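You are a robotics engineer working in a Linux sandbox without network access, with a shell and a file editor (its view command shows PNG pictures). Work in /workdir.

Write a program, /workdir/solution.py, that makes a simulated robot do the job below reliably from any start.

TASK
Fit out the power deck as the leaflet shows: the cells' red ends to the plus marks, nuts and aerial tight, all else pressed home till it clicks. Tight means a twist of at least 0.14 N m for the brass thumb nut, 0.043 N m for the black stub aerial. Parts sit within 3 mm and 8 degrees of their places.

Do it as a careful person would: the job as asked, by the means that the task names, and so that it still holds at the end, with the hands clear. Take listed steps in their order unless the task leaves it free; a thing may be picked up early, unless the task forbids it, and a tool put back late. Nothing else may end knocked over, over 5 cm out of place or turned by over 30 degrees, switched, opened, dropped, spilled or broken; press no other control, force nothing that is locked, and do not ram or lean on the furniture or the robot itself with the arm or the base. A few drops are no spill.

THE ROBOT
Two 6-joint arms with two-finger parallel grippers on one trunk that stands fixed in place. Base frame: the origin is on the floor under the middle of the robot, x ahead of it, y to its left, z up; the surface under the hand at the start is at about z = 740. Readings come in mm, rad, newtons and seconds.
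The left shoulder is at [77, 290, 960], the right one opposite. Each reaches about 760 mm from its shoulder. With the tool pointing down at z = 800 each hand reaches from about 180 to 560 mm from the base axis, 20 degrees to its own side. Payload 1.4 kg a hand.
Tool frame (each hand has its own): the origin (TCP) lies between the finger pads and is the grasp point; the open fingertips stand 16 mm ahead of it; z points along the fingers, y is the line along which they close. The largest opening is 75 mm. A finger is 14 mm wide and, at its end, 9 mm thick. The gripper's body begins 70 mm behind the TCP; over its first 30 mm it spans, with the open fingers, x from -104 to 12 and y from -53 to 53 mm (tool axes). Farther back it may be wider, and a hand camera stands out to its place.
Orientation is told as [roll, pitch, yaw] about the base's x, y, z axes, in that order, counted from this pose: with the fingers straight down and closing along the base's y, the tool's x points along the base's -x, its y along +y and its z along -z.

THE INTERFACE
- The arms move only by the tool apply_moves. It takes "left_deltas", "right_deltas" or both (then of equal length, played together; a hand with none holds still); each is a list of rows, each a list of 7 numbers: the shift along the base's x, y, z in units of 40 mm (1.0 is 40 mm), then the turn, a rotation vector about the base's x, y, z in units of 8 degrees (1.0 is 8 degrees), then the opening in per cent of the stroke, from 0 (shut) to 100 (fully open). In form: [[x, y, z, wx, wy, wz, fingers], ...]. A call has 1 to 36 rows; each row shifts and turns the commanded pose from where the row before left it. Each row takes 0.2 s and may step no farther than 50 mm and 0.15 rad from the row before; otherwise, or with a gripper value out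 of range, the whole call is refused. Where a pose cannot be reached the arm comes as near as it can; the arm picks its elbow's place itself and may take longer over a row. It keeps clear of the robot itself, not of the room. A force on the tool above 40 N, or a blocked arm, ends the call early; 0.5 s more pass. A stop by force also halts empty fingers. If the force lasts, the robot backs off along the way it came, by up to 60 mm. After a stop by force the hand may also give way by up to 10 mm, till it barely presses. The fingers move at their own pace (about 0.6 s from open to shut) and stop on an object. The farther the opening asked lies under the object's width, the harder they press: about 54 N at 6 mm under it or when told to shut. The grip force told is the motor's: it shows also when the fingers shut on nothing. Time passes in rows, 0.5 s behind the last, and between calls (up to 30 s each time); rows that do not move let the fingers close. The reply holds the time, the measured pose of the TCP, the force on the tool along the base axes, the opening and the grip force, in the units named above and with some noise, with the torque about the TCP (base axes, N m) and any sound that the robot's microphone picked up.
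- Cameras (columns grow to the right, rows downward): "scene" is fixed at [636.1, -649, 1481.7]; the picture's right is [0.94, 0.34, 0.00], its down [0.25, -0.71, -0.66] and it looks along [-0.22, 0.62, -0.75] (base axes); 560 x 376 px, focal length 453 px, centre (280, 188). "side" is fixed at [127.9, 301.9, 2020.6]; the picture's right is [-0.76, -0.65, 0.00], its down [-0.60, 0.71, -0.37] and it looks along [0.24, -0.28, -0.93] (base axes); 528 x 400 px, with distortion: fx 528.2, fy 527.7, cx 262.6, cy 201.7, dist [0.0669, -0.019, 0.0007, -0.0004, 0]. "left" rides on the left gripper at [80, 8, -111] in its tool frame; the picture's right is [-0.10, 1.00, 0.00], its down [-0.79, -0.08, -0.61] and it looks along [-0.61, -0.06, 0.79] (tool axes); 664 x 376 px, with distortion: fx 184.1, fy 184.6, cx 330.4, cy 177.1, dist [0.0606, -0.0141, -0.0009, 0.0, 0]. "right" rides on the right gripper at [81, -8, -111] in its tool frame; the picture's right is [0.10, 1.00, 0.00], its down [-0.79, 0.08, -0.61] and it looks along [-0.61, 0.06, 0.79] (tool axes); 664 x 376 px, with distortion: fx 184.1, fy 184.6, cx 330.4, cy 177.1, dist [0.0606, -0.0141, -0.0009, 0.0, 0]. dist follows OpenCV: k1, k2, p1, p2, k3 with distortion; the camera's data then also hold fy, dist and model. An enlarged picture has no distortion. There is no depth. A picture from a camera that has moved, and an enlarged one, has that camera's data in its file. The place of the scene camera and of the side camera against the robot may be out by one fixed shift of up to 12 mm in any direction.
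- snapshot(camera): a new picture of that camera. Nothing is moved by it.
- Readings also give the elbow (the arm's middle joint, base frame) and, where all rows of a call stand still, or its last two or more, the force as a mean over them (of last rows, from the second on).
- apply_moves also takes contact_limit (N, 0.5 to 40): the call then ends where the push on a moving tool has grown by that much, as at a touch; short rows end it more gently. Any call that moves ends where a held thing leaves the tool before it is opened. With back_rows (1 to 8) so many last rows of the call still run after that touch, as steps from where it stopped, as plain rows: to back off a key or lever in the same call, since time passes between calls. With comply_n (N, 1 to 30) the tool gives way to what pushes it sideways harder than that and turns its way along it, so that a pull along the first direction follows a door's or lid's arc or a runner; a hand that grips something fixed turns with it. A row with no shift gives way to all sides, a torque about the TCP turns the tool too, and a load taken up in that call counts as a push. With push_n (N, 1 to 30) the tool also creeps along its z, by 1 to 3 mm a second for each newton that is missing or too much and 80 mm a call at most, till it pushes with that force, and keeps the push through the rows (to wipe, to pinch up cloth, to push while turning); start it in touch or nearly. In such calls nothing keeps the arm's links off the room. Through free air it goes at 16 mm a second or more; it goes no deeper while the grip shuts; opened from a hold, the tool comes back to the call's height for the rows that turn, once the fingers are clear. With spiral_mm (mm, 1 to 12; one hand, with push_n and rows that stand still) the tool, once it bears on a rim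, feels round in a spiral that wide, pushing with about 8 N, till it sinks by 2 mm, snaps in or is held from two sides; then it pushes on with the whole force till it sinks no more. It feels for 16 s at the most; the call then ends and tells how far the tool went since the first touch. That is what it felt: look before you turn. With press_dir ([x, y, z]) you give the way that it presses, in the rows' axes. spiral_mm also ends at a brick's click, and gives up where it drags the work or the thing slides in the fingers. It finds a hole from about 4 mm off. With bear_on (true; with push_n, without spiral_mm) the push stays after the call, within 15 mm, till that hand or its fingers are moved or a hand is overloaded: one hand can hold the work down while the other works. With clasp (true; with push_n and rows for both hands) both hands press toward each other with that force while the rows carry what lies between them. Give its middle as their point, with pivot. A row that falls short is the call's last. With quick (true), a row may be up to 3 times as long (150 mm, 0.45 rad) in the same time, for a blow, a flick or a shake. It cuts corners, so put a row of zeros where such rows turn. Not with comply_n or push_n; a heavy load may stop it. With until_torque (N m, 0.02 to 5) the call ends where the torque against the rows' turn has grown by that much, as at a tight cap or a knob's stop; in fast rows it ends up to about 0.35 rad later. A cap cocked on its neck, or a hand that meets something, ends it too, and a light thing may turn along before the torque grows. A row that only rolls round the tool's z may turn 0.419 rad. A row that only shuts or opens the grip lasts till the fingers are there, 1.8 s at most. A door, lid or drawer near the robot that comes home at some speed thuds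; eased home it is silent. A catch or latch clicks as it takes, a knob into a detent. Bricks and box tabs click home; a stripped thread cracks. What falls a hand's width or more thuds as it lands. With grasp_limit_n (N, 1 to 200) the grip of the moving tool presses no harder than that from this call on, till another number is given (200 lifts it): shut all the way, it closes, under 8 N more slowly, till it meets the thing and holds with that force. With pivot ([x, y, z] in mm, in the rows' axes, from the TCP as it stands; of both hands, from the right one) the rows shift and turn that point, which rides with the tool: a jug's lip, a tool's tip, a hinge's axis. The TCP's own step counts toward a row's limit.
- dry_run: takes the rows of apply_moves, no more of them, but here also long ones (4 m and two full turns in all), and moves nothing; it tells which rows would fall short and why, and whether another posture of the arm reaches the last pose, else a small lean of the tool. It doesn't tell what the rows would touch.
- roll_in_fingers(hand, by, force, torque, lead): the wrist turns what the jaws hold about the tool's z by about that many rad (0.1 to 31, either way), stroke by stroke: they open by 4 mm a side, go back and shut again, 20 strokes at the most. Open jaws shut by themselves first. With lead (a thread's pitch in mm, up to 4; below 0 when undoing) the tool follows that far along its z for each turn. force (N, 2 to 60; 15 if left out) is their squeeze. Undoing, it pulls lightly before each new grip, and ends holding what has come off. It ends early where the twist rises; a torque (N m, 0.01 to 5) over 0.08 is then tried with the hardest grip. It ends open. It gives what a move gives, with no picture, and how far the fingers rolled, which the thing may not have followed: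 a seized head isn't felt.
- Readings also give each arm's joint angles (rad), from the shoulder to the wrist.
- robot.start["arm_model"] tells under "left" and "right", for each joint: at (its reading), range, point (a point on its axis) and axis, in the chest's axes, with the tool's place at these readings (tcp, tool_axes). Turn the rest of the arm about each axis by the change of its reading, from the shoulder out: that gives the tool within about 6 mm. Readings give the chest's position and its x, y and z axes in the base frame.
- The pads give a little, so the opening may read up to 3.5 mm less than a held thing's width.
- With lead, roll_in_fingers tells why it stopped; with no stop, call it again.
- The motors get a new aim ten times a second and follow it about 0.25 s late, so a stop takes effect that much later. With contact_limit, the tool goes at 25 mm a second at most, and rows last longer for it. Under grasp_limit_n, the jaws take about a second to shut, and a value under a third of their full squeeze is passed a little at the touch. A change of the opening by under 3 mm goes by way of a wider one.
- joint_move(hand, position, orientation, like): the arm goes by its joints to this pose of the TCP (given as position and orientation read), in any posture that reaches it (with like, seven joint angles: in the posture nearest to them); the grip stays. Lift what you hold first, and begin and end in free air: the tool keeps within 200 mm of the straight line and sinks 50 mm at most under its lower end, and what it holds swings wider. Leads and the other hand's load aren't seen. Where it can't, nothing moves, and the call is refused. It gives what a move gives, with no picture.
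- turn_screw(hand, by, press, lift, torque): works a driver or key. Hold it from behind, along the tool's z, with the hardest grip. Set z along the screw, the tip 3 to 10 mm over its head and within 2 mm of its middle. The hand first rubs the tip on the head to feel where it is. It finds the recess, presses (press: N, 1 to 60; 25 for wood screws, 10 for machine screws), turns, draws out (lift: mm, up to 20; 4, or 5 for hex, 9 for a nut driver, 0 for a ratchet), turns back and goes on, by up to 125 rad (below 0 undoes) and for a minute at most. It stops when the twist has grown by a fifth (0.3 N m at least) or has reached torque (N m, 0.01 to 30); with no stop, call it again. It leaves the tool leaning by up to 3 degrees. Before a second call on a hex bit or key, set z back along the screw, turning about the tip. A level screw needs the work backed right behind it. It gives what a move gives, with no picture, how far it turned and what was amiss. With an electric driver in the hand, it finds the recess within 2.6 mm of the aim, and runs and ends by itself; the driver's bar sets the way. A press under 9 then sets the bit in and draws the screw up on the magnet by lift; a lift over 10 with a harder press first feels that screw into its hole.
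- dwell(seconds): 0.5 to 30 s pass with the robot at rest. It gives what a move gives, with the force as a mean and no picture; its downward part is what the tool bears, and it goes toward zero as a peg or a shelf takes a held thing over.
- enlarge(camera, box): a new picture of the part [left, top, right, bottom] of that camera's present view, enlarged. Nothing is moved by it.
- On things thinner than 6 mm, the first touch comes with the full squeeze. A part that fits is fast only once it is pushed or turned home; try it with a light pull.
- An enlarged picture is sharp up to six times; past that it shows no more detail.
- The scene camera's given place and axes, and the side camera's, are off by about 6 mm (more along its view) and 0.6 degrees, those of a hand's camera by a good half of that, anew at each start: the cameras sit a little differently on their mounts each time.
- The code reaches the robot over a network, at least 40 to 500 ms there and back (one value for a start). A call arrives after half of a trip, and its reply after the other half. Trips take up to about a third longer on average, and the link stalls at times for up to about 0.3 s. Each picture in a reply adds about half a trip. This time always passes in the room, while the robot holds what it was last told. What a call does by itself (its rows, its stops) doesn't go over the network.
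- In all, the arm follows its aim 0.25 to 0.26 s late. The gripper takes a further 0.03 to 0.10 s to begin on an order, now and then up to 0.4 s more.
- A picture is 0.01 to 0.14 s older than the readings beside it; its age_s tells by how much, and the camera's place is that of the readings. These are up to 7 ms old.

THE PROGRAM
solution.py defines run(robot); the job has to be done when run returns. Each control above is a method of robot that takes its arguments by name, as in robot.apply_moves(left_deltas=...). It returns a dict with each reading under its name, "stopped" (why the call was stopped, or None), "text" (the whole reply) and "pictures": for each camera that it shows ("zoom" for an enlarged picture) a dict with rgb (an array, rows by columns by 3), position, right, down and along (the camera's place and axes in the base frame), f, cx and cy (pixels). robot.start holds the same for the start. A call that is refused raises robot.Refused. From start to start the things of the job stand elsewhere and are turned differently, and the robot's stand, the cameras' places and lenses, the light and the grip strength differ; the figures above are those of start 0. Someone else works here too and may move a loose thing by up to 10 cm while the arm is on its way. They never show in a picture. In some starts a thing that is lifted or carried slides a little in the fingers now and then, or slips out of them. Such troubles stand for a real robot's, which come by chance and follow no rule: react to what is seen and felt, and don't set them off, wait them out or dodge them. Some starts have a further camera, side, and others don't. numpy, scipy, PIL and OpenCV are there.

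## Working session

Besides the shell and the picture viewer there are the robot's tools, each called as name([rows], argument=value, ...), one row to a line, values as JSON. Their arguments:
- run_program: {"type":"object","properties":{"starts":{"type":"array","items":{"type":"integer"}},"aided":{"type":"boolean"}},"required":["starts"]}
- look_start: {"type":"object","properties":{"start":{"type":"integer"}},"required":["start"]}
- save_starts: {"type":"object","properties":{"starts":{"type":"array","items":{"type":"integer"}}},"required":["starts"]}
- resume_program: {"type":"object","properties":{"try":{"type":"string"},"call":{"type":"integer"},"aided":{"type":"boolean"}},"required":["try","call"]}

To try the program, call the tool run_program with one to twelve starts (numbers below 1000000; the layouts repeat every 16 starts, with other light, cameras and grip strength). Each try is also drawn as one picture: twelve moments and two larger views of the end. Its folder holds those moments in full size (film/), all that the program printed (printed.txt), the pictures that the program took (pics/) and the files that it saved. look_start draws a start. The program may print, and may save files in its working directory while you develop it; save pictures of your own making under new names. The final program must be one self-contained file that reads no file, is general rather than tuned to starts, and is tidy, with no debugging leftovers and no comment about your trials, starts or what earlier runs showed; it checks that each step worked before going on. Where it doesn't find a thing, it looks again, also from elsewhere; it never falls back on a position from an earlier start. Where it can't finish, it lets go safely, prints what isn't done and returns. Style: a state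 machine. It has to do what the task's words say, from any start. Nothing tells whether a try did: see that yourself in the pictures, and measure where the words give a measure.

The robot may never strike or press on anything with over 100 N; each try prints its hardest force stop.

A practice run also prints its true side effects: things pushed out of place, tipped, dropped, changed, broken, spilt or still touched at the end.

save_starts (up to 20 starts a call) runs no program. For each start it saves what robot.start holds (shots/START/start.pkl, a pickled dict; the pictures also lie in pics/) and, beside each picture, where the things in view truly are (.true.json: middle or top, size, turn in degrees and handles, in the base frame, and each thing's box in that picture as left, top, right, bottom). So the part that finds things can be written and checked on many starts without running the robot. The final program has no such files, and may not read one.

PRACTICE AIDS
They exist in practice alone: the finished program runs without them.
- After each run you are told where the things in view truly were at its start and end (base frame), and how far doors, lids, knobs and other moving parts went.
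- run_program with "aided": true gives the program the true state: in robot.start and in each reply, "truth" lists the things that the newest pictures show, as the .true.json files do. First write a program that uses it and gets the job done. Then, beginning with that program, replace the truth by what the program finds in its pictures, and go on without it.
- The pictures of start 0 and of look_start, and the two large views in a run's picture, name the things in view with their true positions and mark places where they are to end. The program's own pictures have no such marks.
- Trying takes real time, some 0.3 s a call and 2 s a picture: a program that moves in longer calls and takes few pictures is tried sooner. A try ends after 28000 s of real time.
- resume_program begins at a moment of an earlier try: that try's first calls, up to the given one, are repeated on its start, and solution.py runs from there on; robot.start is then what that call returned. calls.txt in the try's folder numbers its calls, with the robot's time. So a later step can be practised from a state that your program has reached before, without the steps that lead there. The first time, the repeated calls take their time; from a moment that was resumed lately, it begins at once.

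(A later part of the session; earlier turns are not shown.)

```bash
cd /workdir && sed -n 1,350p src/k_job.py
```

```text
# ---------------------------------------------------------------------------
# The job, as a state machine: each state is a method that returns the next
# ---------------------------------------------------------------------------

TIME_LIMIT = 6000
MOST_TRIES, MOST_TROUBLES = 14, 60
PIVOT_GRIP, STROKE_GRIP = 2.5, 30


class Progress:
    """How far the work on one part has come, and what has been tried."""

    def __init__(self, seats, clicks):
        self.kind, self.seats, self.clicks_before = seats[0].kind, seats, clicks
        self.mishaps, self.misses, self.probe = [], [], np.zeros(2)
        self.tries = self.stagings = self.searches = self.pushes = 0
        self.slant = self.rise = 0.0
        self.placed = self.tight = False


def next_probe(misses, sight):
    """The likeliest place for a part's guides, given where they were not. Pictures are least sure along their sight."""
    grid = np.moveaxis(np.mgrid[-12:13, -12:13] / 4, 0, -1)
    along, across = grid @ unit(sight[:2]), grid @ unit([-sight[1], sight[0]])
    belief = np.exp(-np.hypot(along, across / 0.65))
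    for miss in misses:
        belief *= 1 - 0.9 * np.exp(-((grid - miss) ** 2).sum(2) ** 2)
    return grid[np.unravel_index(ndimage.gaussian_filter(belief, 2.0).argmax(), belief.shape)]


class Job:

    def __init__(self, robot):
        self.ear = Ear()
        self.hands = [Hand(robot, side, self.ear) for side in ('left', 'right')]
        self.postures = [(kind, kind.usual) for kind in (*KINDS, STAND)]
        self.bench = self.part = self.thing = self.move = self.focus = self.sought = self.failure = None
        self.troubles, self.suspects = 0, []

    # ----- what several states need -----

    @property
    def able_hands(self):
        return [hand for hand in self.hands if hand.deck_sightings > 2]

    @property
    def empty_seats(self):
        return [seat for seat in SEATS if not self.bench or seat not in self.bench.fitted]

    @property
    def clicked(self):
        """Whether the present part has clicked, with no pop since."""
        return self.ear.last_click > self.part.clicks_before

    def planner(self, thing, least_room=0.3):
        return Planner(self.bench, self.able_hands, thing, self.part.seats, self.part.mishaps, least_room)

    def travel(self, hand, target):
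        """Bring a hand to a pose by a safe way, once the other is out of the way."""
        for other in self.hands:
            if other is not hand and norm(other.tool[:3, 3] - other.home[:3, 3]) > 40:
                other.swing(*route(other, self.bench.obstacles(), other.home))
        try:
            hand.swing(*route(hand, self.bench.obstacles(), target))
        except Trouble:
            hand.model.barred += [] if hand.held else [target]
            raise

    def look_at(self, point, slant=0.0):
        """Observe the bench round a point with the hand that sees it best, if there is a place to look from."""
        obstacles = self.bench.obstacles()
        options = [(*viewpoint(hand, obstacles, point, slant), hand) for hand in self.able_hands]
        _, tool, hand = min(options, key=lambda option: option[0] + 60 * (norm(option[2].tool - option[2].home) < 40))
        if tool is not None:
            hand.opening = 12
            self.travel(hand, tool)
            self.bench.observe(hand, point, [(kind, posture) for kind, posture in self.postures if self.bench.loose_count(kind)])

    def widen_search(self, kind):
        """From now on look for parts of this kind however they may lie."""
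        self.postures += [(kind, posture) for posture in kind.postures if (kind, posture) not in self.postures]

    def spot_deck(self, hand):
        """Search what a hand's camera shows for the deck; its pose, or None."""
        picture, rough = hand.look(apply(hand.tool, [-45, 0, 220]), 950), []
        cues = Cues(picture, 3, 10, picture.covered(hand.blockers()))
        for pixel in np.mgrid[30:picture.size[0]:60, 30:picture.size[1]:60].reshape(2, -1).T:
            place = ground(picture, hand.camera, pixel)
            if place[0] > 200 and min(norm((place - other.kinematics.foot)[:2]) for other in self.hands) < 540:
                rough.append(DECK.usual.match(cues, hand.camera, pixel))
        for score, where in sorted(rough, key=lambda match: -match[0])[:2]:
            if score:
                picture = hand.look(where[:3, 3], 500)
                guesses = [inv(hand.camera) @ where @ pose(turn=rot_z(flip)) for flip in (0, math.pi)]
                fits = [locate(picture, DECK.shape, guess, np.linalg.inv(spread(guess, 15, [3, 3, 5])), hand.blockers())
                        for guess in guesses]
                worse, fit = sorted(fits, key=lambda fit: fit.score)
                log('deck', hand.side, worse.score, fit.score, fit.count)  # dev
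                if fit.score > max(0.62, worse.score + 0.08) and fit.count > 300:
                    deck = level(hand.camera @ fit.pose, DECK_Z)
                    hand.model.learn(hand.q, hand.sense, deck, fit.pose, fit.doubt(0.25, 0.08))
                    return deck
        return None

    def measure_held(self, doubt, toward=(0, 0, 0), guesses=()):
        """Measure the held part between the fingers, and the hand against the deck; start from the best of some guesses."""
        hand, load = self.move.hand, self.move.hand.held
        view = self.bench.view(hand, apply(hand.tool, load.middle) + toward, 75 + 1.2 * load.kind.radius, deck_hides=False)
        tool = hand.tool

        def match_at(where, doubt, search):
            lever = motion_at((tool @ where)[:3, 3] - apply(tool, [0, 0, 10]))
            covariance = np.linalg.inv(spread(tool, [doubt, 0.4, doubt], [1, (3 if load.kind.fold else 1.2) * doubt, 1]))
            return Match(view, Thing(load.kind, tool @ where, lever @ covariance @ lever.T), search=search)

        if guesses: log('guesses', [(round(slant_of(inv(g)) / DEG), round(float(match_at(g, 1, False).agreement), 2)) for g in guesses])  # dev
        load.pose = max(guesses, key=lambda guess: match_at(guess, 1, False).agreement, default=load.pose)
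        for doubt in (doubt, 6):
            match = match_at(load.pose, doubt, True)
            log('held', match.agreement, match.fit.score, difference(load.pose, inv(tool) @ match.thing.pose) / [1, 1, 1, DEG, DEG, DEG], hand.gap, load.gauged)  # dev
            if match.agreement > 0.4:
                load.update(inv(tool) @ match.thing.pose, hand.model.mount)
                break

    def has_slid(self):
        slid = untwist(self.move.hand.held.pose @ self.move.grasp.held)
        return norm(slid[:3]) > 4 or norm(slid[3:]) > 6 * DEG

    def offset(self):
        """How far the held part is from its goal."""
        return difference(self.move.goal, self.move.hand.tool @ self.move.hand.held.pose)

    def tool_for(self, shift):
        """The tool's pose that holds the part at its goal, shifted by so much."""
        return shifted(self.move.goal, shift) @ inv(self.move.hand.held.pose)

    def gauge_at(self, height):
        """Take in that the held part touches something at this height above its goal."""
        hand = self.move.hand
        log('  gauge', self.offset()[:3] @ self.bench.deck[:3, :3], height, hand.force)  # dev
        hand.held.pose = inv(hand.tool) @ at_height(hand.tool @ hand.held.pose, hand.camera, self.move.goal[2, 3] + height)
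        hand.held.gauged = True

    def let_go(self, thing, extra=0.0):
        """Take the load off, open the fingers till they are free, and lift them clear of a thing."""
        hand = self.move.hand
        hand.line(hand.tool)
        width, hand.held = hand.held.width if hand.held else hand.gap, None
        hand.grip(width + 2 * RELEASE_PLAY + extra)
        for _ in range(3):
            if hand.squeeze > 1.5 and hand.gap > hand.opening - 1:
                log('  wedged', hand.gap, hand.opening, hand.squeeze)  # dev
                hand.grip(hand.gap + 4)
        top = apply(thing.pose, thing.kind.shape.corners)[:, 2].max()
        hand.shift([0, 0, max(15, top + 10 - apply(hand.tool, [0, 0, 16])[2])], pace=8)

    # ----- states that get to know the bench -----

    def find_deck(self):
        for azimuth in (None, 0.6, 0.0, -0.6, 1.0):
            for hand in sorted(self.hands, key=lambda hand: abs(hand.tool[1, 3])):
                if azimuth is not None:
                    facing = pose(hand.kinematics.foot, rot_z(-azimuth * np.sign(hand.kinematics.foot[1])))
                    hand.swing(facing @ pose([290, 0, 990], TOOL_DOWN))
                deck = self.spot_deck(hand)
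                if deck is not None:
                    self.bench = Bench(deck)
                    return self.calibrate
                if azimuth is not None:
                    hand.swing(hand.home)
        return self.give_up('the deck was not found')

    def calibrate(self):
        """Let each arm learn its errors from pictures of its own fingers and of the deck."""
        bench = self.bench
        for hand in (hand for hand in self.hands if hand.deck_sightings < 8):
            for opening in (46, 26):
                hand.grip(opening)
                hand.sight(hand.look(apply(hand.tool, [0, 0, 10]), 80), fingertips(hand.gap), np.eye(4), on_tool=True)
            poses = calibration_poses(hand, bench)
            for _ in range(14):
                poses = [tool for tool in poses if hand.model.margin(tool) > 0.1]
                if not poses or hand.deck_sightings >= 8:
                    break
                gains = [information_gain(hand, bench.deck, tool) - 0.002 * norm((tool - hand.tool)[:3, 3]) for tool in poses]
                self.travel(hand, poses.pop(int(np.argmax(gains))))
                picture = hand.look(bench.deck[:3, 3], 340)
                if hand.sight(picture, bench.assembly, bench.deck, hand.blockers()):
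                    hand.balance = hand.balance * white_balance(picture, DECK.shape, inv(hand.camera) @ bench.deck) ** 0.6
            log('errors', hand.side, len(poses), hand.balance, hand.model.errors / np.where(hand.model.SPREAD > 1, 1, DEG))  # dev
        if not self.able_hands:
            return self.give_up('the cameras could not be set by the deck')
        self.focus, self.sought = bench.deck[:3, 3], {kind: bench.loose_count(kind) for kind in KINDS}
        return self.survey

    def survey(self):
        """Look over the bench, outward from the focus, till what is sought is found."""
        bench = self.bench
        missing = [kind for kind in self.sought if sum(t.quality > SURE for t in bench.loose(kind)) < self.sought[kind]]
        if not missing or self.failure:
            return self.choose
        for thing in (t for kind in missing for t in bench.loose(kind) if t.quality <= SURE and not t.examined):
            thing.examined = True
            self.look_at(thing.middle)
            return self.survey
        distance = np.linalg.norm(bench.places - bench.deck[:3, 3], axis=2)
        reach = np.min([np.linalg.norm((bench.places - hand.kinematics.foot)[..., :2], axis=2) for hand in self.hands], 0)
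        wanted = ndimage.binary_opening(~bench.seen & (distance < 500) & (reach < 680) & (bench.places[..., 0] > 180), np.ones((3, 3)))
        if not wanted.any():
            return self.choose
        worth = wanted * np.exp(-np.linalg.norm(bench.places - self.focus, axis=2) / 120)
        worth = ndimage.gaussian_filter(worth, (16, 8), mode='constant')
        best = np.unravel_index(worth.argmax(), worth.shape)
        self.look_at(bench.places[best], self.part.slant if self.part else 0.0)
        if (bench.seen & wanted).sum() < 100:
            bench.seen[max(best[0] - 25, 0):best[0] + 26, max(best[1] - 15, 0):best[1] + 16] = True
        return self.survey

    def search(self):
        """Start a new survey for a part that is not where it was thought to be, each time from another side."""
        part = self.part
        part.searches += 1
        if part.searches > 5:
            return self.give_up(f'the {part.kind.name} was not found')
        self.widen_search(part.kind)
        self.sought, part.slant = {part.kind: 1}, (0.0, 0.6, -0.6)[(part.searches - 1) % 3]
        self.bench.seen[:] = False
        return self.survey

    # ----- states that fetch a part -----

    def choose(self):
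        """Take the leaflet's next part, and have a fresh look at where it lies."""
        self.move, seats = None, self.empty_seats
        if not seats or self.failure:
            return self.finish
        if max(hand.time for hand in self.hands) > TIME_LIMIT:
            return self.give_up('the time is up')
        part = self.part = self.part or Progress([seat for seat in seats if seat.kind is seats[0].kind], self.ear.clicks)
        things = self.bench.loose(part.kind)
        if not things:
            return self.search
        self.focus = things[0].middle
        self.look_at(self.focus, part.slant)
        things = [thing for thing in self.bench.loose(part.kind) if thing.quality > (SURE if part.searches < 2 else 0.4)]
        if not things:
            return self.search
        self.thing = min(things, key=lambda thing: norm(thing.middle - self.focus))
        self.thing.pose = self.thing.settled().pose
        return self.plan

    def plan(self):
        part = self.part
        part.tries += 1
        if part.tries > MOST_TRIES:
            return self.give_up(f'the {part.kind.name} would not go in')
        for least_room in (0.3, -1.5):
            planner = self.planner(self.thing, least_room)
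            self.move = planner.first_move(planner.picks(), 2.0 * part.stagings)
            if self.move:
                m = self.move; log('plan', part.kind.name, m.hand.side, 'tilt', m.grasp.tilt / DEG, 'cost', m.cost, 'seat', m.seat and m.seat.pose[:3, 3], 'spare', m.grasp.spare, 'width', m.grasp.width, untwist(inv(m.grasp.tool))[:3], least_room)  # dev
                return self.approach
        log('no plan', part.kind.name, untwist(self.thing.pose))  # dev
        part.tries += 2
        part.slant = 0.6 if part.slant <= 0 else -0.6
        return self.choose

    def approach(self):
        """Bring the open fingers near the part and measure it from there."""
        bench, move, hand, thing = self.bench, self.move, self.move.hand, self.thing
        hand.opening = move.grasp.opening
        self.travel(hand, move.start @ move.grasp.tool @ pose([0, 0, -34]))
        view = bench.view(hand, thing.middle, 70 + 2 * thing.kind.radius)
        others = [other.blocker(view.camera) for other in bench.things if other is not thing and other.near(thing, 20)]
        expected = Thing(thing.kind, move.start)
        match = Match(view, expected, others, search=True)
        log('close', match.agreement, match.fit.score, difference(move.start, match.thing.pose) / [1, 1, 1, DEG, DEG, DEG], 'lowest', thing.kind.lowest(match.thing.pose) - TABLE_Z)  # dev
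        other_way = Match(view, expected.flipped(), others, search=True) if match.agreement < 0.7 else match
        if other_way.agreement > max(0.5, match.agreement + 0.1):
            thing.pose = other_way.thing.settled().pose
            return self.plan
        if match.agreement < 0.35:
            self.part.mishaps.append((hand, move.start @ move.grasp.tool))
            bench.doubted.append(thing)
            return self.choose
        thing.pose = move.start = match.thing.settled().pose
        for seat, symmetry in itertools.product(self.part.seats, thing.kind.symmetries):
            offset = difference(bench.goal(seat) @ symmetry, thing.pose)
            if norm(offset[:2]) < 2 and offset[2] < thing.kind.entry and norm(offset[3:]) < 9 * DEG and self.part.pushes < 3:
                move.goal, move.seat, self.part.placed = bench.goal(seat) @ symmetry, seat, True
                bench.things.remove(thing)
                return self.inspect
        return self.pick

    def pick(self):
        move, hand, grasp = self.move, self.move.hand, self.move.grasp
        target = move.start @ grasp.tool
        by_touch = grasp.spare < 3 and apply(target, gripper(20).corners)[:, 2].min() < TABLE_Z + 6
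        hand.settle(target @ pose([0, 0, -14]), within=0.8)
        met = hand.advance(shifted(target, [0, 0, 2 * by_touch]), target[:3, 2], 4)
        if by_touch and not met:
            met = hand.advance(shifted(target, [0, 0, -grasp.spare - 3]))
        if met:
            hand.line(shifted(hand.tool, [0, 0, 0.5]))
        miss = apply(inv(target), hand.tool[:3, 3])
        if miss[2] > -4:
            hand.grip(0)
        log('pick', 'miss', miss, 'touch', by_touch, met, 'gap', hand.gap, hand.force)  # dev
        if not grasp.width - 4.5 < hand.gap < grasp.width + 2:
            self.part.mishaps.append((hand, target))
            hand.grip(grasp.opening)
            hand.line(target @ pose([0, 0, -34]))
            return self.choose
        hand.held = Load(self.part.kind, shifted(inv(grasp.held), -miss * [1, 0, not met]), grasp.width)
        self.bench.things.remove(self.thing)
        self.part.pushes = 0
        hand.shift([0, 0, 25])
        return self.carry

    def carry(self):
        move, hand, part = self.move, self.move.hand, self.part
        if move.stroke:
            return self.pivot
        if move.seat is None:
            self.travel(hand, self.tool_for([0, 0, 18]))
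            return self.put_down
        part.misses, part.probe, part.clicks_before = [], np.zeros(2), self.ear.clicks
        self.travel(hand, self.tool_for(self.bench.deck[:3, :3] @ move.seat.beside + [0, 0, part.kind.entry + 14]))
        return self.gauge if part.kind.thread else self.align

    def replan(self):
        """Decide anew what to do with the part in the hand, as it now lies between the fingers."""
        hand, load, part = self.move.hand, self.move.hand.held, self.part
        planner = self.planner(Thing(load.kind, hand.tool @ load.pose), -1.8)
        picks = [Move(0.0, hand, Grasp(inv(load.pose), inv(load.pose), load.width, load.width, load.tilt, 0.0, 0.0))]
        part.tries += 0.5
        move = planner.first_move(picks, 3 + 2.0 * part.stagings) if part.tries < MOST_TRIES and not self.failure else None
        move = move or planner.riddance(picks)
        if move is None:
            return self.set_down
        log('replan', 'tilt', move.grasp.tilt / DEG, 'cost', move.cost, move.seat and move.seat.pose[:3, 3], bool(move.stroke))  # dev
        self.move = move
        return self.carry

    def pivot(self):
        """Stand a fuse up between the fingers: hold it lightly and push its blades against a wall."""
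        hand, load, stroke = self.move.hand, self.move.hand.held, self.move.stroke
        out, along = stroke.wall[:3, :2].T
```

```bash
cd /workdir && sed -n 351,700p src/k_job.py
```

```text
        self.travel(hand, shifted(stroke.tools[0], 5 * out + [0, 0, 12]))
        self.measure_held(2)
        if self.has_slid():
            return self.replan
        before = inv(load.pose)
        stroke = Stroke(stroke.wall, stroke.lean, before)
        log('pivot', 'wall', apply(inv(self.bench.deck), stroke.wall[:3, 3]), 'lean', stroke.lean / DEG, 'slant', slant_of(before) / DEG, 'by', stroke.angle / DEG, 'hinge', hinge(before), apply(load.pose, hinge(before)))  # dev
        hand.settle(shifted(stroke.tools[0], 2 * out), within=0.8)
        hand.grip(0, squeeze=PIVOT_GRIP)
        arc = np.array([tool[:3, 3] for tool in stroke.tools])
        for _ in range(18):
            here = hand.tool[:3, 3]
            short = (here - arc[-1]) @ out
            rise = np.interp(1.2 - here @ out, -arc @ out, arc[:, 2]) - here[2]
            log('   stroke', 'short', short, 'rise', rise, 'F', hand.force @ stroke.wall[:3, :3], 'lag', hand.lag[:3] @ stroke.wall[:3, :3], hand.gap, hand.squeeze)  # dev
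            if short < 0.4 or hand.lag[:3] @ out < -12:
                break
            hand.shift(-out * min(2, short + 0.5) + 0.4 * along * ((arc[0] - here) @ along) + [0, 0, 0.8 * rise])
        hand.line(shifted(hand.tool, 5 * out + [0, 0, 2]))
        hand.grip(0)
        self.measure_held(1.5, guesses=[inv(pivoted(before, by)) for by in np.arange(0, stroke.angle + 0.3, 0.14)])
        log('   now slant', slant_of(inv(load.pose)) / DEG, 'tip', load.pose[:3, 3], 'tilt', math.acos((hand.tool @ load.pose)[2, 2]) / DEG)  # dev
        return self.replan

    def put_down(self):
        """Put the part on the table, to take it up again in a better grip."""
        hand = self.move.hand
        self.measure_held(2)
        hand.line(self.tool_for([0, 0, 6]))
        return self.set_down

    def set_down(self):
        """Lower the part till it touches something, and let it go."""
        hand = self.move.hand
        thing = Thing(hand.held.kind, hand.tool @ hand.held.pose)
        hand.advance(shifted(hand.tool, [0, 0, TABLE_Z - 5 - thing.kind.lowest(thing.pose)]))
        thing.pose = hand.tool @ hand.held.pose
        log('down', thing.kind.lowest(thing.pose) - TABLE_Z)  # dev
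        self.let_go(thing, 2)
        self.bench.things.append(thing)
        self.widen_search(thing.kind)
        self.part.stagings += 1
        return self.choose

    # ----- states that fit a part -----

    def gauge(self):
        """Touch down beside the stud, to learn how far the part stands out of the fingers."""
        hand, part = self.move.hand, self.part
        beside = self.bench.deck[:3, :3] @ self.move.seat.beside
        self.measure_held(2, 8 * DOWN)
        if self.has_slid():
            return self.replan
        hand.settle(self.tool_for(beside + [0, 0, part.kind.entry + 3]), within=1.0)
        hand.advance(self.tool_for(beside + 7 * DOWN), step=2.5)
        hand.bear(4.5)
        self.measure_held(1, 5 * DOWN)
        if hand.force[2] > 2.5 and abs(self.offset()[2]) < 5.5:
            self.gauge_at(0)
        hand.line(self.tool_for(beside + [0, 0, part.kind.entry + 5]))
        if hand.held.gauged:
            hand.settle(self.tool_for([0, 0, part.kind.entry + 5]), within=1.0)
        return self.align

    def align(self):
        """Bring the part squarely over its seat, by what the camera shows of both."""
        hand, kind = self.move.hand, self.part.kind
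        above = [*self.part.probe, kind.entry + 5]
        for doubt in (2, 1, 1):
            self.measure_held(doubt, 8 * DOWN)
            if self.has_slid() or (kind.thread and not hand.held.gauged):
                return self.replan
            miss = self.offset() - [*above, 0, 0, 0]
            log('align', miss / [1, 1, 1, DEG, DEG, DEG], self.part.probe)  # dev
            if norm(miss[:2]) < 1.0 and abs(miss[2]) < 3 and norm(miss[3:]) < min(2 * DEG, 0.6 / kind.radius):
                break
            hand.settle(self.tool_for(above), within=0.8)
        return self.insert

    def insert(self):
        """Lower the part into its guides."""
        hand, kind = self.move.hand, self.part.kind
        if kind.thread:
            hand.grip(0, squeeze=kind.thread.starting_grip)
        hand.advance(self.tool_for([*self.part.probe, -2]), step=2.5)
        if kind.thread:
            hand.bear(4.5)
        elif self.offset()[2] > kind.caught and not self.clicked:
            hand.press(8)
        log('  at', self.offset()[:3] @ self.bench.deck[:3, :3], self.offset()[3:] @ self.bench.deck[:3, :3] / DEG, 'F', hand.force, 'lag', hand.lag[:3])  # dev
        if self.offset()[2] > kind.caught and not self.clicked:
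            return self.feel
        self.part.placed = True
        hand.shift(-0.7 * hand.lag[:3] * [1, 1, 0])
        return self.start_thread if kind.thread else self.press

    def feel(self):
        """The part has landed on the rim of its guides: note where, lift it, and choose where to try next."""
        move, hand, part, kind = self.move, self.move.hand, self.part, self.part.kind
        self.measure_held(1, 5 * DOWN)
        if abs(self.offset()[2] - kind.entry) < 2 and not hand.held.gauged:
            self.gauge_at(kind.entry)
        part.misses.append(self.offset()[:2])
        pops, touch = self.ear.pops, hand.tool
        if kind.thread:
            hand.line(shifted(touch, [0, 0, 4]))
            if self.ear.pops > pops or self.bench.raised(hand, move.goal[:3, 3]) > 1.8:
                log('  caught after all')  # dev
                part.placed = True
                hand.line(touch)
                return self.start_thread
        hand.line(shifted(touch, [0, 0, max(5, kind.entry + 5 - difference(move.goal, touch @ hand.held.pose)[2])]))
        if len(part.misses) > 7:
            part.tries += 2
            part.mishaps.append((hand, touch))
            hand.held.gauged = False
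            return self.replan
        part.probe = next_probe(part.misses, move.goal[:3, 3] - hand.camera[:3, 3])
        hand.settle(self.tool_for([*part.probe, kind.entry + 5]), within=0.8)
        return self.align

    def press(self):
        """Push the part home, still holding it."""
        hand = self.move.hand
        if self.part.kind.clicks and not self.clicked:
            hand.press(20)
        if hand.force[2] < 5:
            hand.bear(7)
        log('  pressed', self.clicked, self.offset()[2], hand.force)  # dev
        return self.release

    def release(self):
        self.let_go(Thing(self.part.kind, self.move.goal), 2 * bool(self.part.kind.thread))
        return self.inspect

    def inspect(self):
        """Look at the part on its seat, and go on by what shows."""
        bench, move, part, kind = self.bench, self.move, self.part, self.part.kind
        view = bench.view(move.hand, apply(move.goal, kind.middle), 75 + 1.2 * kind.radius, deck_hides=False)
        covariance = np.linalg.inv(spread(np.eye(4), [0.5, 0.5, 2], 2))
        match = max((Match(view, Thing(kind, shifted(move.goal, [0, 0, rise]), covariance),
                           [(bench.assembly, inv(view.camera) @ bench.deck, -0.3)], search=True)
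                     for rise in (0, 4)), key=lambda match: match.agreement)
        offset = difference(move.goal, match.thing.pose)
        log('  result', kind.name, match.agreement, offset[:3] @ bench.deck[:3, :3], offset[3:] / DEG, self.clicked or part.tight)  # dev
        there = match.agreement > 0.3 and norm(offset[:2]) < 2.5 and offset[2] < kind.entry + 3
        part.rise = offset[2] * there
        if kind.thread:
            home = part.tight and part.rise < 3
        elif kind.clicks:
            home = (self.clicked and part.rise < 2.5) or (there and part.pushes > 1 and part.rise < 2)
        else:
            home = there and part.rise < 2 and norm(offset[3:5]) < 1.5 * DEG
        if home:
            return self.seated
        if not there:
            return self.lost
        part.pushes += 1
        if kind.thread:
            return self.screw if part.pushes < 5 else self.give_up(f'the {kind.name} would not tighten')
        if part.pushes < 4:
            return self.push_home
        self.thing, part.placed = match.thing, False
        bench.things.append(self.thing)
        return self.plan

    def push_home(self):
        """Press on top of the part with the shut fingers."""
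        move, kind = self.move, self.part.kind
        planner = self.planner(Thing(kind, move.goal), -1.0)
        top = apply(move.goal, kind.button) + [0, 0, self.part.rise]
        tools = [pose(top, rot_z(yaw_of(move.goal) + yaw) @ rot_y(tilt) @ TOOL_DOWN) @ pose([0, 0, -16])
                 for yaw in np.arange(8) * math.pi / 4 for tilt in (0, -0.2, 0.2)]
        costs = [(planner.cost(hand, shifted(tool, 2 * DOWN), 0) + 30 * (1 + tool[2, 2]) + apart(tool, hand.tool) / 300, hand, tool)
                 for hand in self.able_hands for tool in tools]
        cost, hand, tool = min(costs, key=lambda option: option[0])
        if cost == math.inf:
            self.part.pushes += 1
            return self.inspect
        move.hand, hand.opening = hand, 8
        self.travel(hand, shifted(tool, [0, 0, 12]))
        hand.grip(0)
        hand.settle(shifted(tool, [0, 0, 4]), within=1.0)
        hand.advance(shifted(tool, 8 * DOWN))
        hand.press(30)
        log('  pushed', self.clicked, hand.force)  # dev
        hand.line(shifted(hand.tool, [0, 0, 14]))
        hand.grip(8 if self.suspects else 34)
        return self.inspect

    def turning(self, hand, tool):
        """Poses of the tool round the seat's axis, counterclockwise, as far to both sides as the hand has room to go."""
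        obstacles, shape = self.bench.obstacles(), gripper(round(self.part.kind.thread.width + 7))
        sides = []
        for sign in (-1, 1):
            tools = (turned_about(self.move.goal[:3, 3], rot_z(sign * 0.14 * k)) @ tool for k in range(sign > 0, 24))
            sides.append(list(itertools.takewhile(
                lambda other: hand.model.margin(other) > 0.12 and obstacles.clearance(shape, other)[0] > 0.3, tools)))
        return sides[0][::-1] + sides[1]

    def start_thread(self):
        """Turn the part back while bearing on it, so that the threads meet squarely, then give it a first stroke."""
        hand = self.move.hand
        start = shifted(hand.tool, [*-self.offset()[:2], -1.5])
        tools = self.turning(hand, start)
        here = min(range(len(tools)), key=lambda k: apart(tools[k], start), default=0)
        log('  span', len(tools), here)  # dev
        hand.follow([hand.joints(tool) for tool in tools[here:] + tools[::-1]])
        log('  first', self.offset()[:3], hand.force, hand.torque)  # dev
        return self.release

    def screw(self):
        """Run the part down its thread, stroke by stroke, till it resists."""
        move, kind = self.move, self.part.kind
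        grips = [pose(move.goal[:3, 3] + [0, 0, kind.floor + 17.5], rot_z(yaw) @ TOOL_DOWN) for yaw in (0, 0.8, -0.8)]
        tools, hand = max(((self.turning(hand, grip), hand) for hand in self.able_hands for grip in grips),
                          key=lambda option: min(len(option[0]), 22) + 3 * (option[1] is move.hand))
        if len(tools) < 4:
            return self.give_up(f'there is no room to turn the {kind.name}')
        move.hand, hand.opening = hand, kind.thread.width + 7
        first = min(range(len(tools)), key=lambda k: abs(k - len(tools) / 2))
        self.travel(hand, shifted(tools[first], [0, 0, max(14, kind.top - kind.floor + 10)]))
        self.bench.view(hand, move.goal[:3, 3], 110)
        hand.settle(tools[first], within=1.0)
        twists = []
        for stroke in range(math.ceil(55 / (0.14 * len(tools)))):
            if not self.wind_back(tools[1 if stroke else first:], STROKE_GRIP):
                break
            hand.follow([hand.joints(shifted(tool, 2 * DOWN)) for tool in tools[-2::-1]])
            twists.append(hand.twist)
            idle = min(np.median(twists), 0.08)
            log('  stroke', stroke, len(tools), 'twist %.3f' % hand.twist, 'T', hand.torque, 'F', hand.force, hand.lag[:3], hand.gap)  # dev
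            if hand.torque[2] > 0.14 or hand.twist > idle + 0.1:
                self.part.tight = self.tighten(tools, idle)
                if self.part.tight:
                    break
        return self.release

    def wind_back(self, tools, squeeze):
        """Open the fingers, turn them back and grip anew. Tells whether the part is between them."""
        hand, width = self.move.hand, self.part.kind.thread.width
        hand.grip(width + 7)
        hand.follow([hand.joints(tool) for tool in tools])
        hand.grip(0, squeeze=squeeze)
        return abs(hand.gap - width) < 4

    def tighten(self, tools, idle):
        """Grip the part hard and turn it on in small steps. Tells whether it took well over the twist asked for."""
        hand, thread, twists = self.move.hand, self.part.kind.thread, [0.0, 0.0]
        self.wind_back(tools[1:], thread.final_grip)
        for tool in tools[-2::-1]:
            hand.follow([hand.joints(shifted(tool, DOWN))])
            twists.append((hand.twist - idle + hand.torque[2] - 0.04) / 2)
            log('  tighten', 'twist %.3f' % hand.twist, twists[-1], 'T', hand.torque, 'F', hand.force)  # dev
            if min(twists[-2:]) > 1.4 * thread.tight + 0.08:
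                break
        return sorted(twists)[-2] > 1.15 * thread.tight + 0.04

    def seated(self):
        """Note the part as fitted. After a pop that no click has made good, its neighbours need another look."""
        bench, move, ear = self.bench, self.move, self.ear
        bench.set_fitted(move.seat, move.goal)
        if move.seat.kind in (BOARD, NUT):
            bench.measure_board(move.hand)
        clipped = [seat for seat in bench.fitted if seat.kind.clicks]
        if ear.clicks - ear.pops >= len(clipped):
            self.suspects = []
        elif ear.popped_at is not None:
            clipped.sort(key=lambda seat: norm((bench.goal(seat)[:3, 3] - ear.popped_at)[:2]))
            self.suspects = [seat for seat in clipped if seat is not move.seat][:3]
        self.part = ear.popped_at = None
        return self.review if self.suspects else self.choose

    def review(self):
        """Press a part that may have come loose once more."""
        seat = self.suspects.pop(0)
        self.part = Progress([seat], self.ear.clicks)
        self.part.placed, self.part.pushes = True, 2
        self.move = Move(0.0, self.move.hand, goal=self.bench.deck @ self.bench.fitted[seat], seat=seat)
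        self.bench.set_fitted(seat, None)
        log('review', seat.kind.name)  # dev
        return self.push_home

    # ----- states for when something has gone wrong, and the end -----

    def lost(self):
        """Search for a part that has left the hand or its seat, outward from the hand."""
        part = self.part
        part.placed, part.tight, part.tries = False, False, part.tries + 1
        self.widen_search(part.kind)
        self.focus, self.sought = np.r_[self.move.hand.tool[:2, 3], TABLE_Z], {part.kind: self.bench.loose_count(part.kind)}
        self.bench.seen[:], self.move = False, None
        return self.survey

    def recover(self, trouble):
        """Get clear after a stop or a slip, and take the work up again from how things now are."""
        self.troubles += 1
        log('TROUBLE', repr(trouble))  # dev
        if self.troubles > MOST_TROUBLES:
            return self.give_up(str(trouble)) if self.troubles < MOST_TROUBLES + 5 else None
        if self.failure and not self.bench:
            return None
        if self.part is None or self.move is None:
            return self.find_deck if self.bench is None else self.calibrate if self.sought is None else self.survey
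        hand, load = self.move.hand, self.move.hand.held
        if self.part.placed:
            return self.release
        self.part.mishaps.append((hand, hand.tool))
        if load and hand.gap < load.width - 5:
            hand.held = None
        elif not load and hand.opening < hand.gap - 1:
            hand.grip(hand.gap + 7)
        raised = lifted(hand, hand.tool, 25, 0)
        if hand.model.margin(raised) > 0:
            hand.line(raised)
        if hand.held:
            hand.grip(0)
            load.gauged = False
            self.measure_held(4)
            return self.replan
        return self.lost if load else self.choose

    def give_up(self, why):
        """Note why the job cannot be finished; the next state lets go of what is held."""
        self.failure = self.failure or why
        hand = self.move and self.move.hand
        return self.finish if not (hand and hand.held) else self.release if self.part.placed else self.replan

    def finish(self):
        """Take the hands clear of the work."""
        for hand in self.hands if self.bench else ():
            hand.swing(*route(hand, self.bench.obstacles(), hand.home))


def run(robot):
    job = Job(robot)
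    state = job.find_deck
    while state:
        try:
            state = state()
        except (Trouble, robot.Refused, ArithmeticError, ValueError) as trouble:
            state = functools.partial(job.recover, trouble)
    if job.empty_seats:
        print(f'Stopped: {job.failure}. Not fitted:', ', '.join(seat.kind.name for seat in job.empty_seats))
    else:
        print('The power deck is fitted out.')
```

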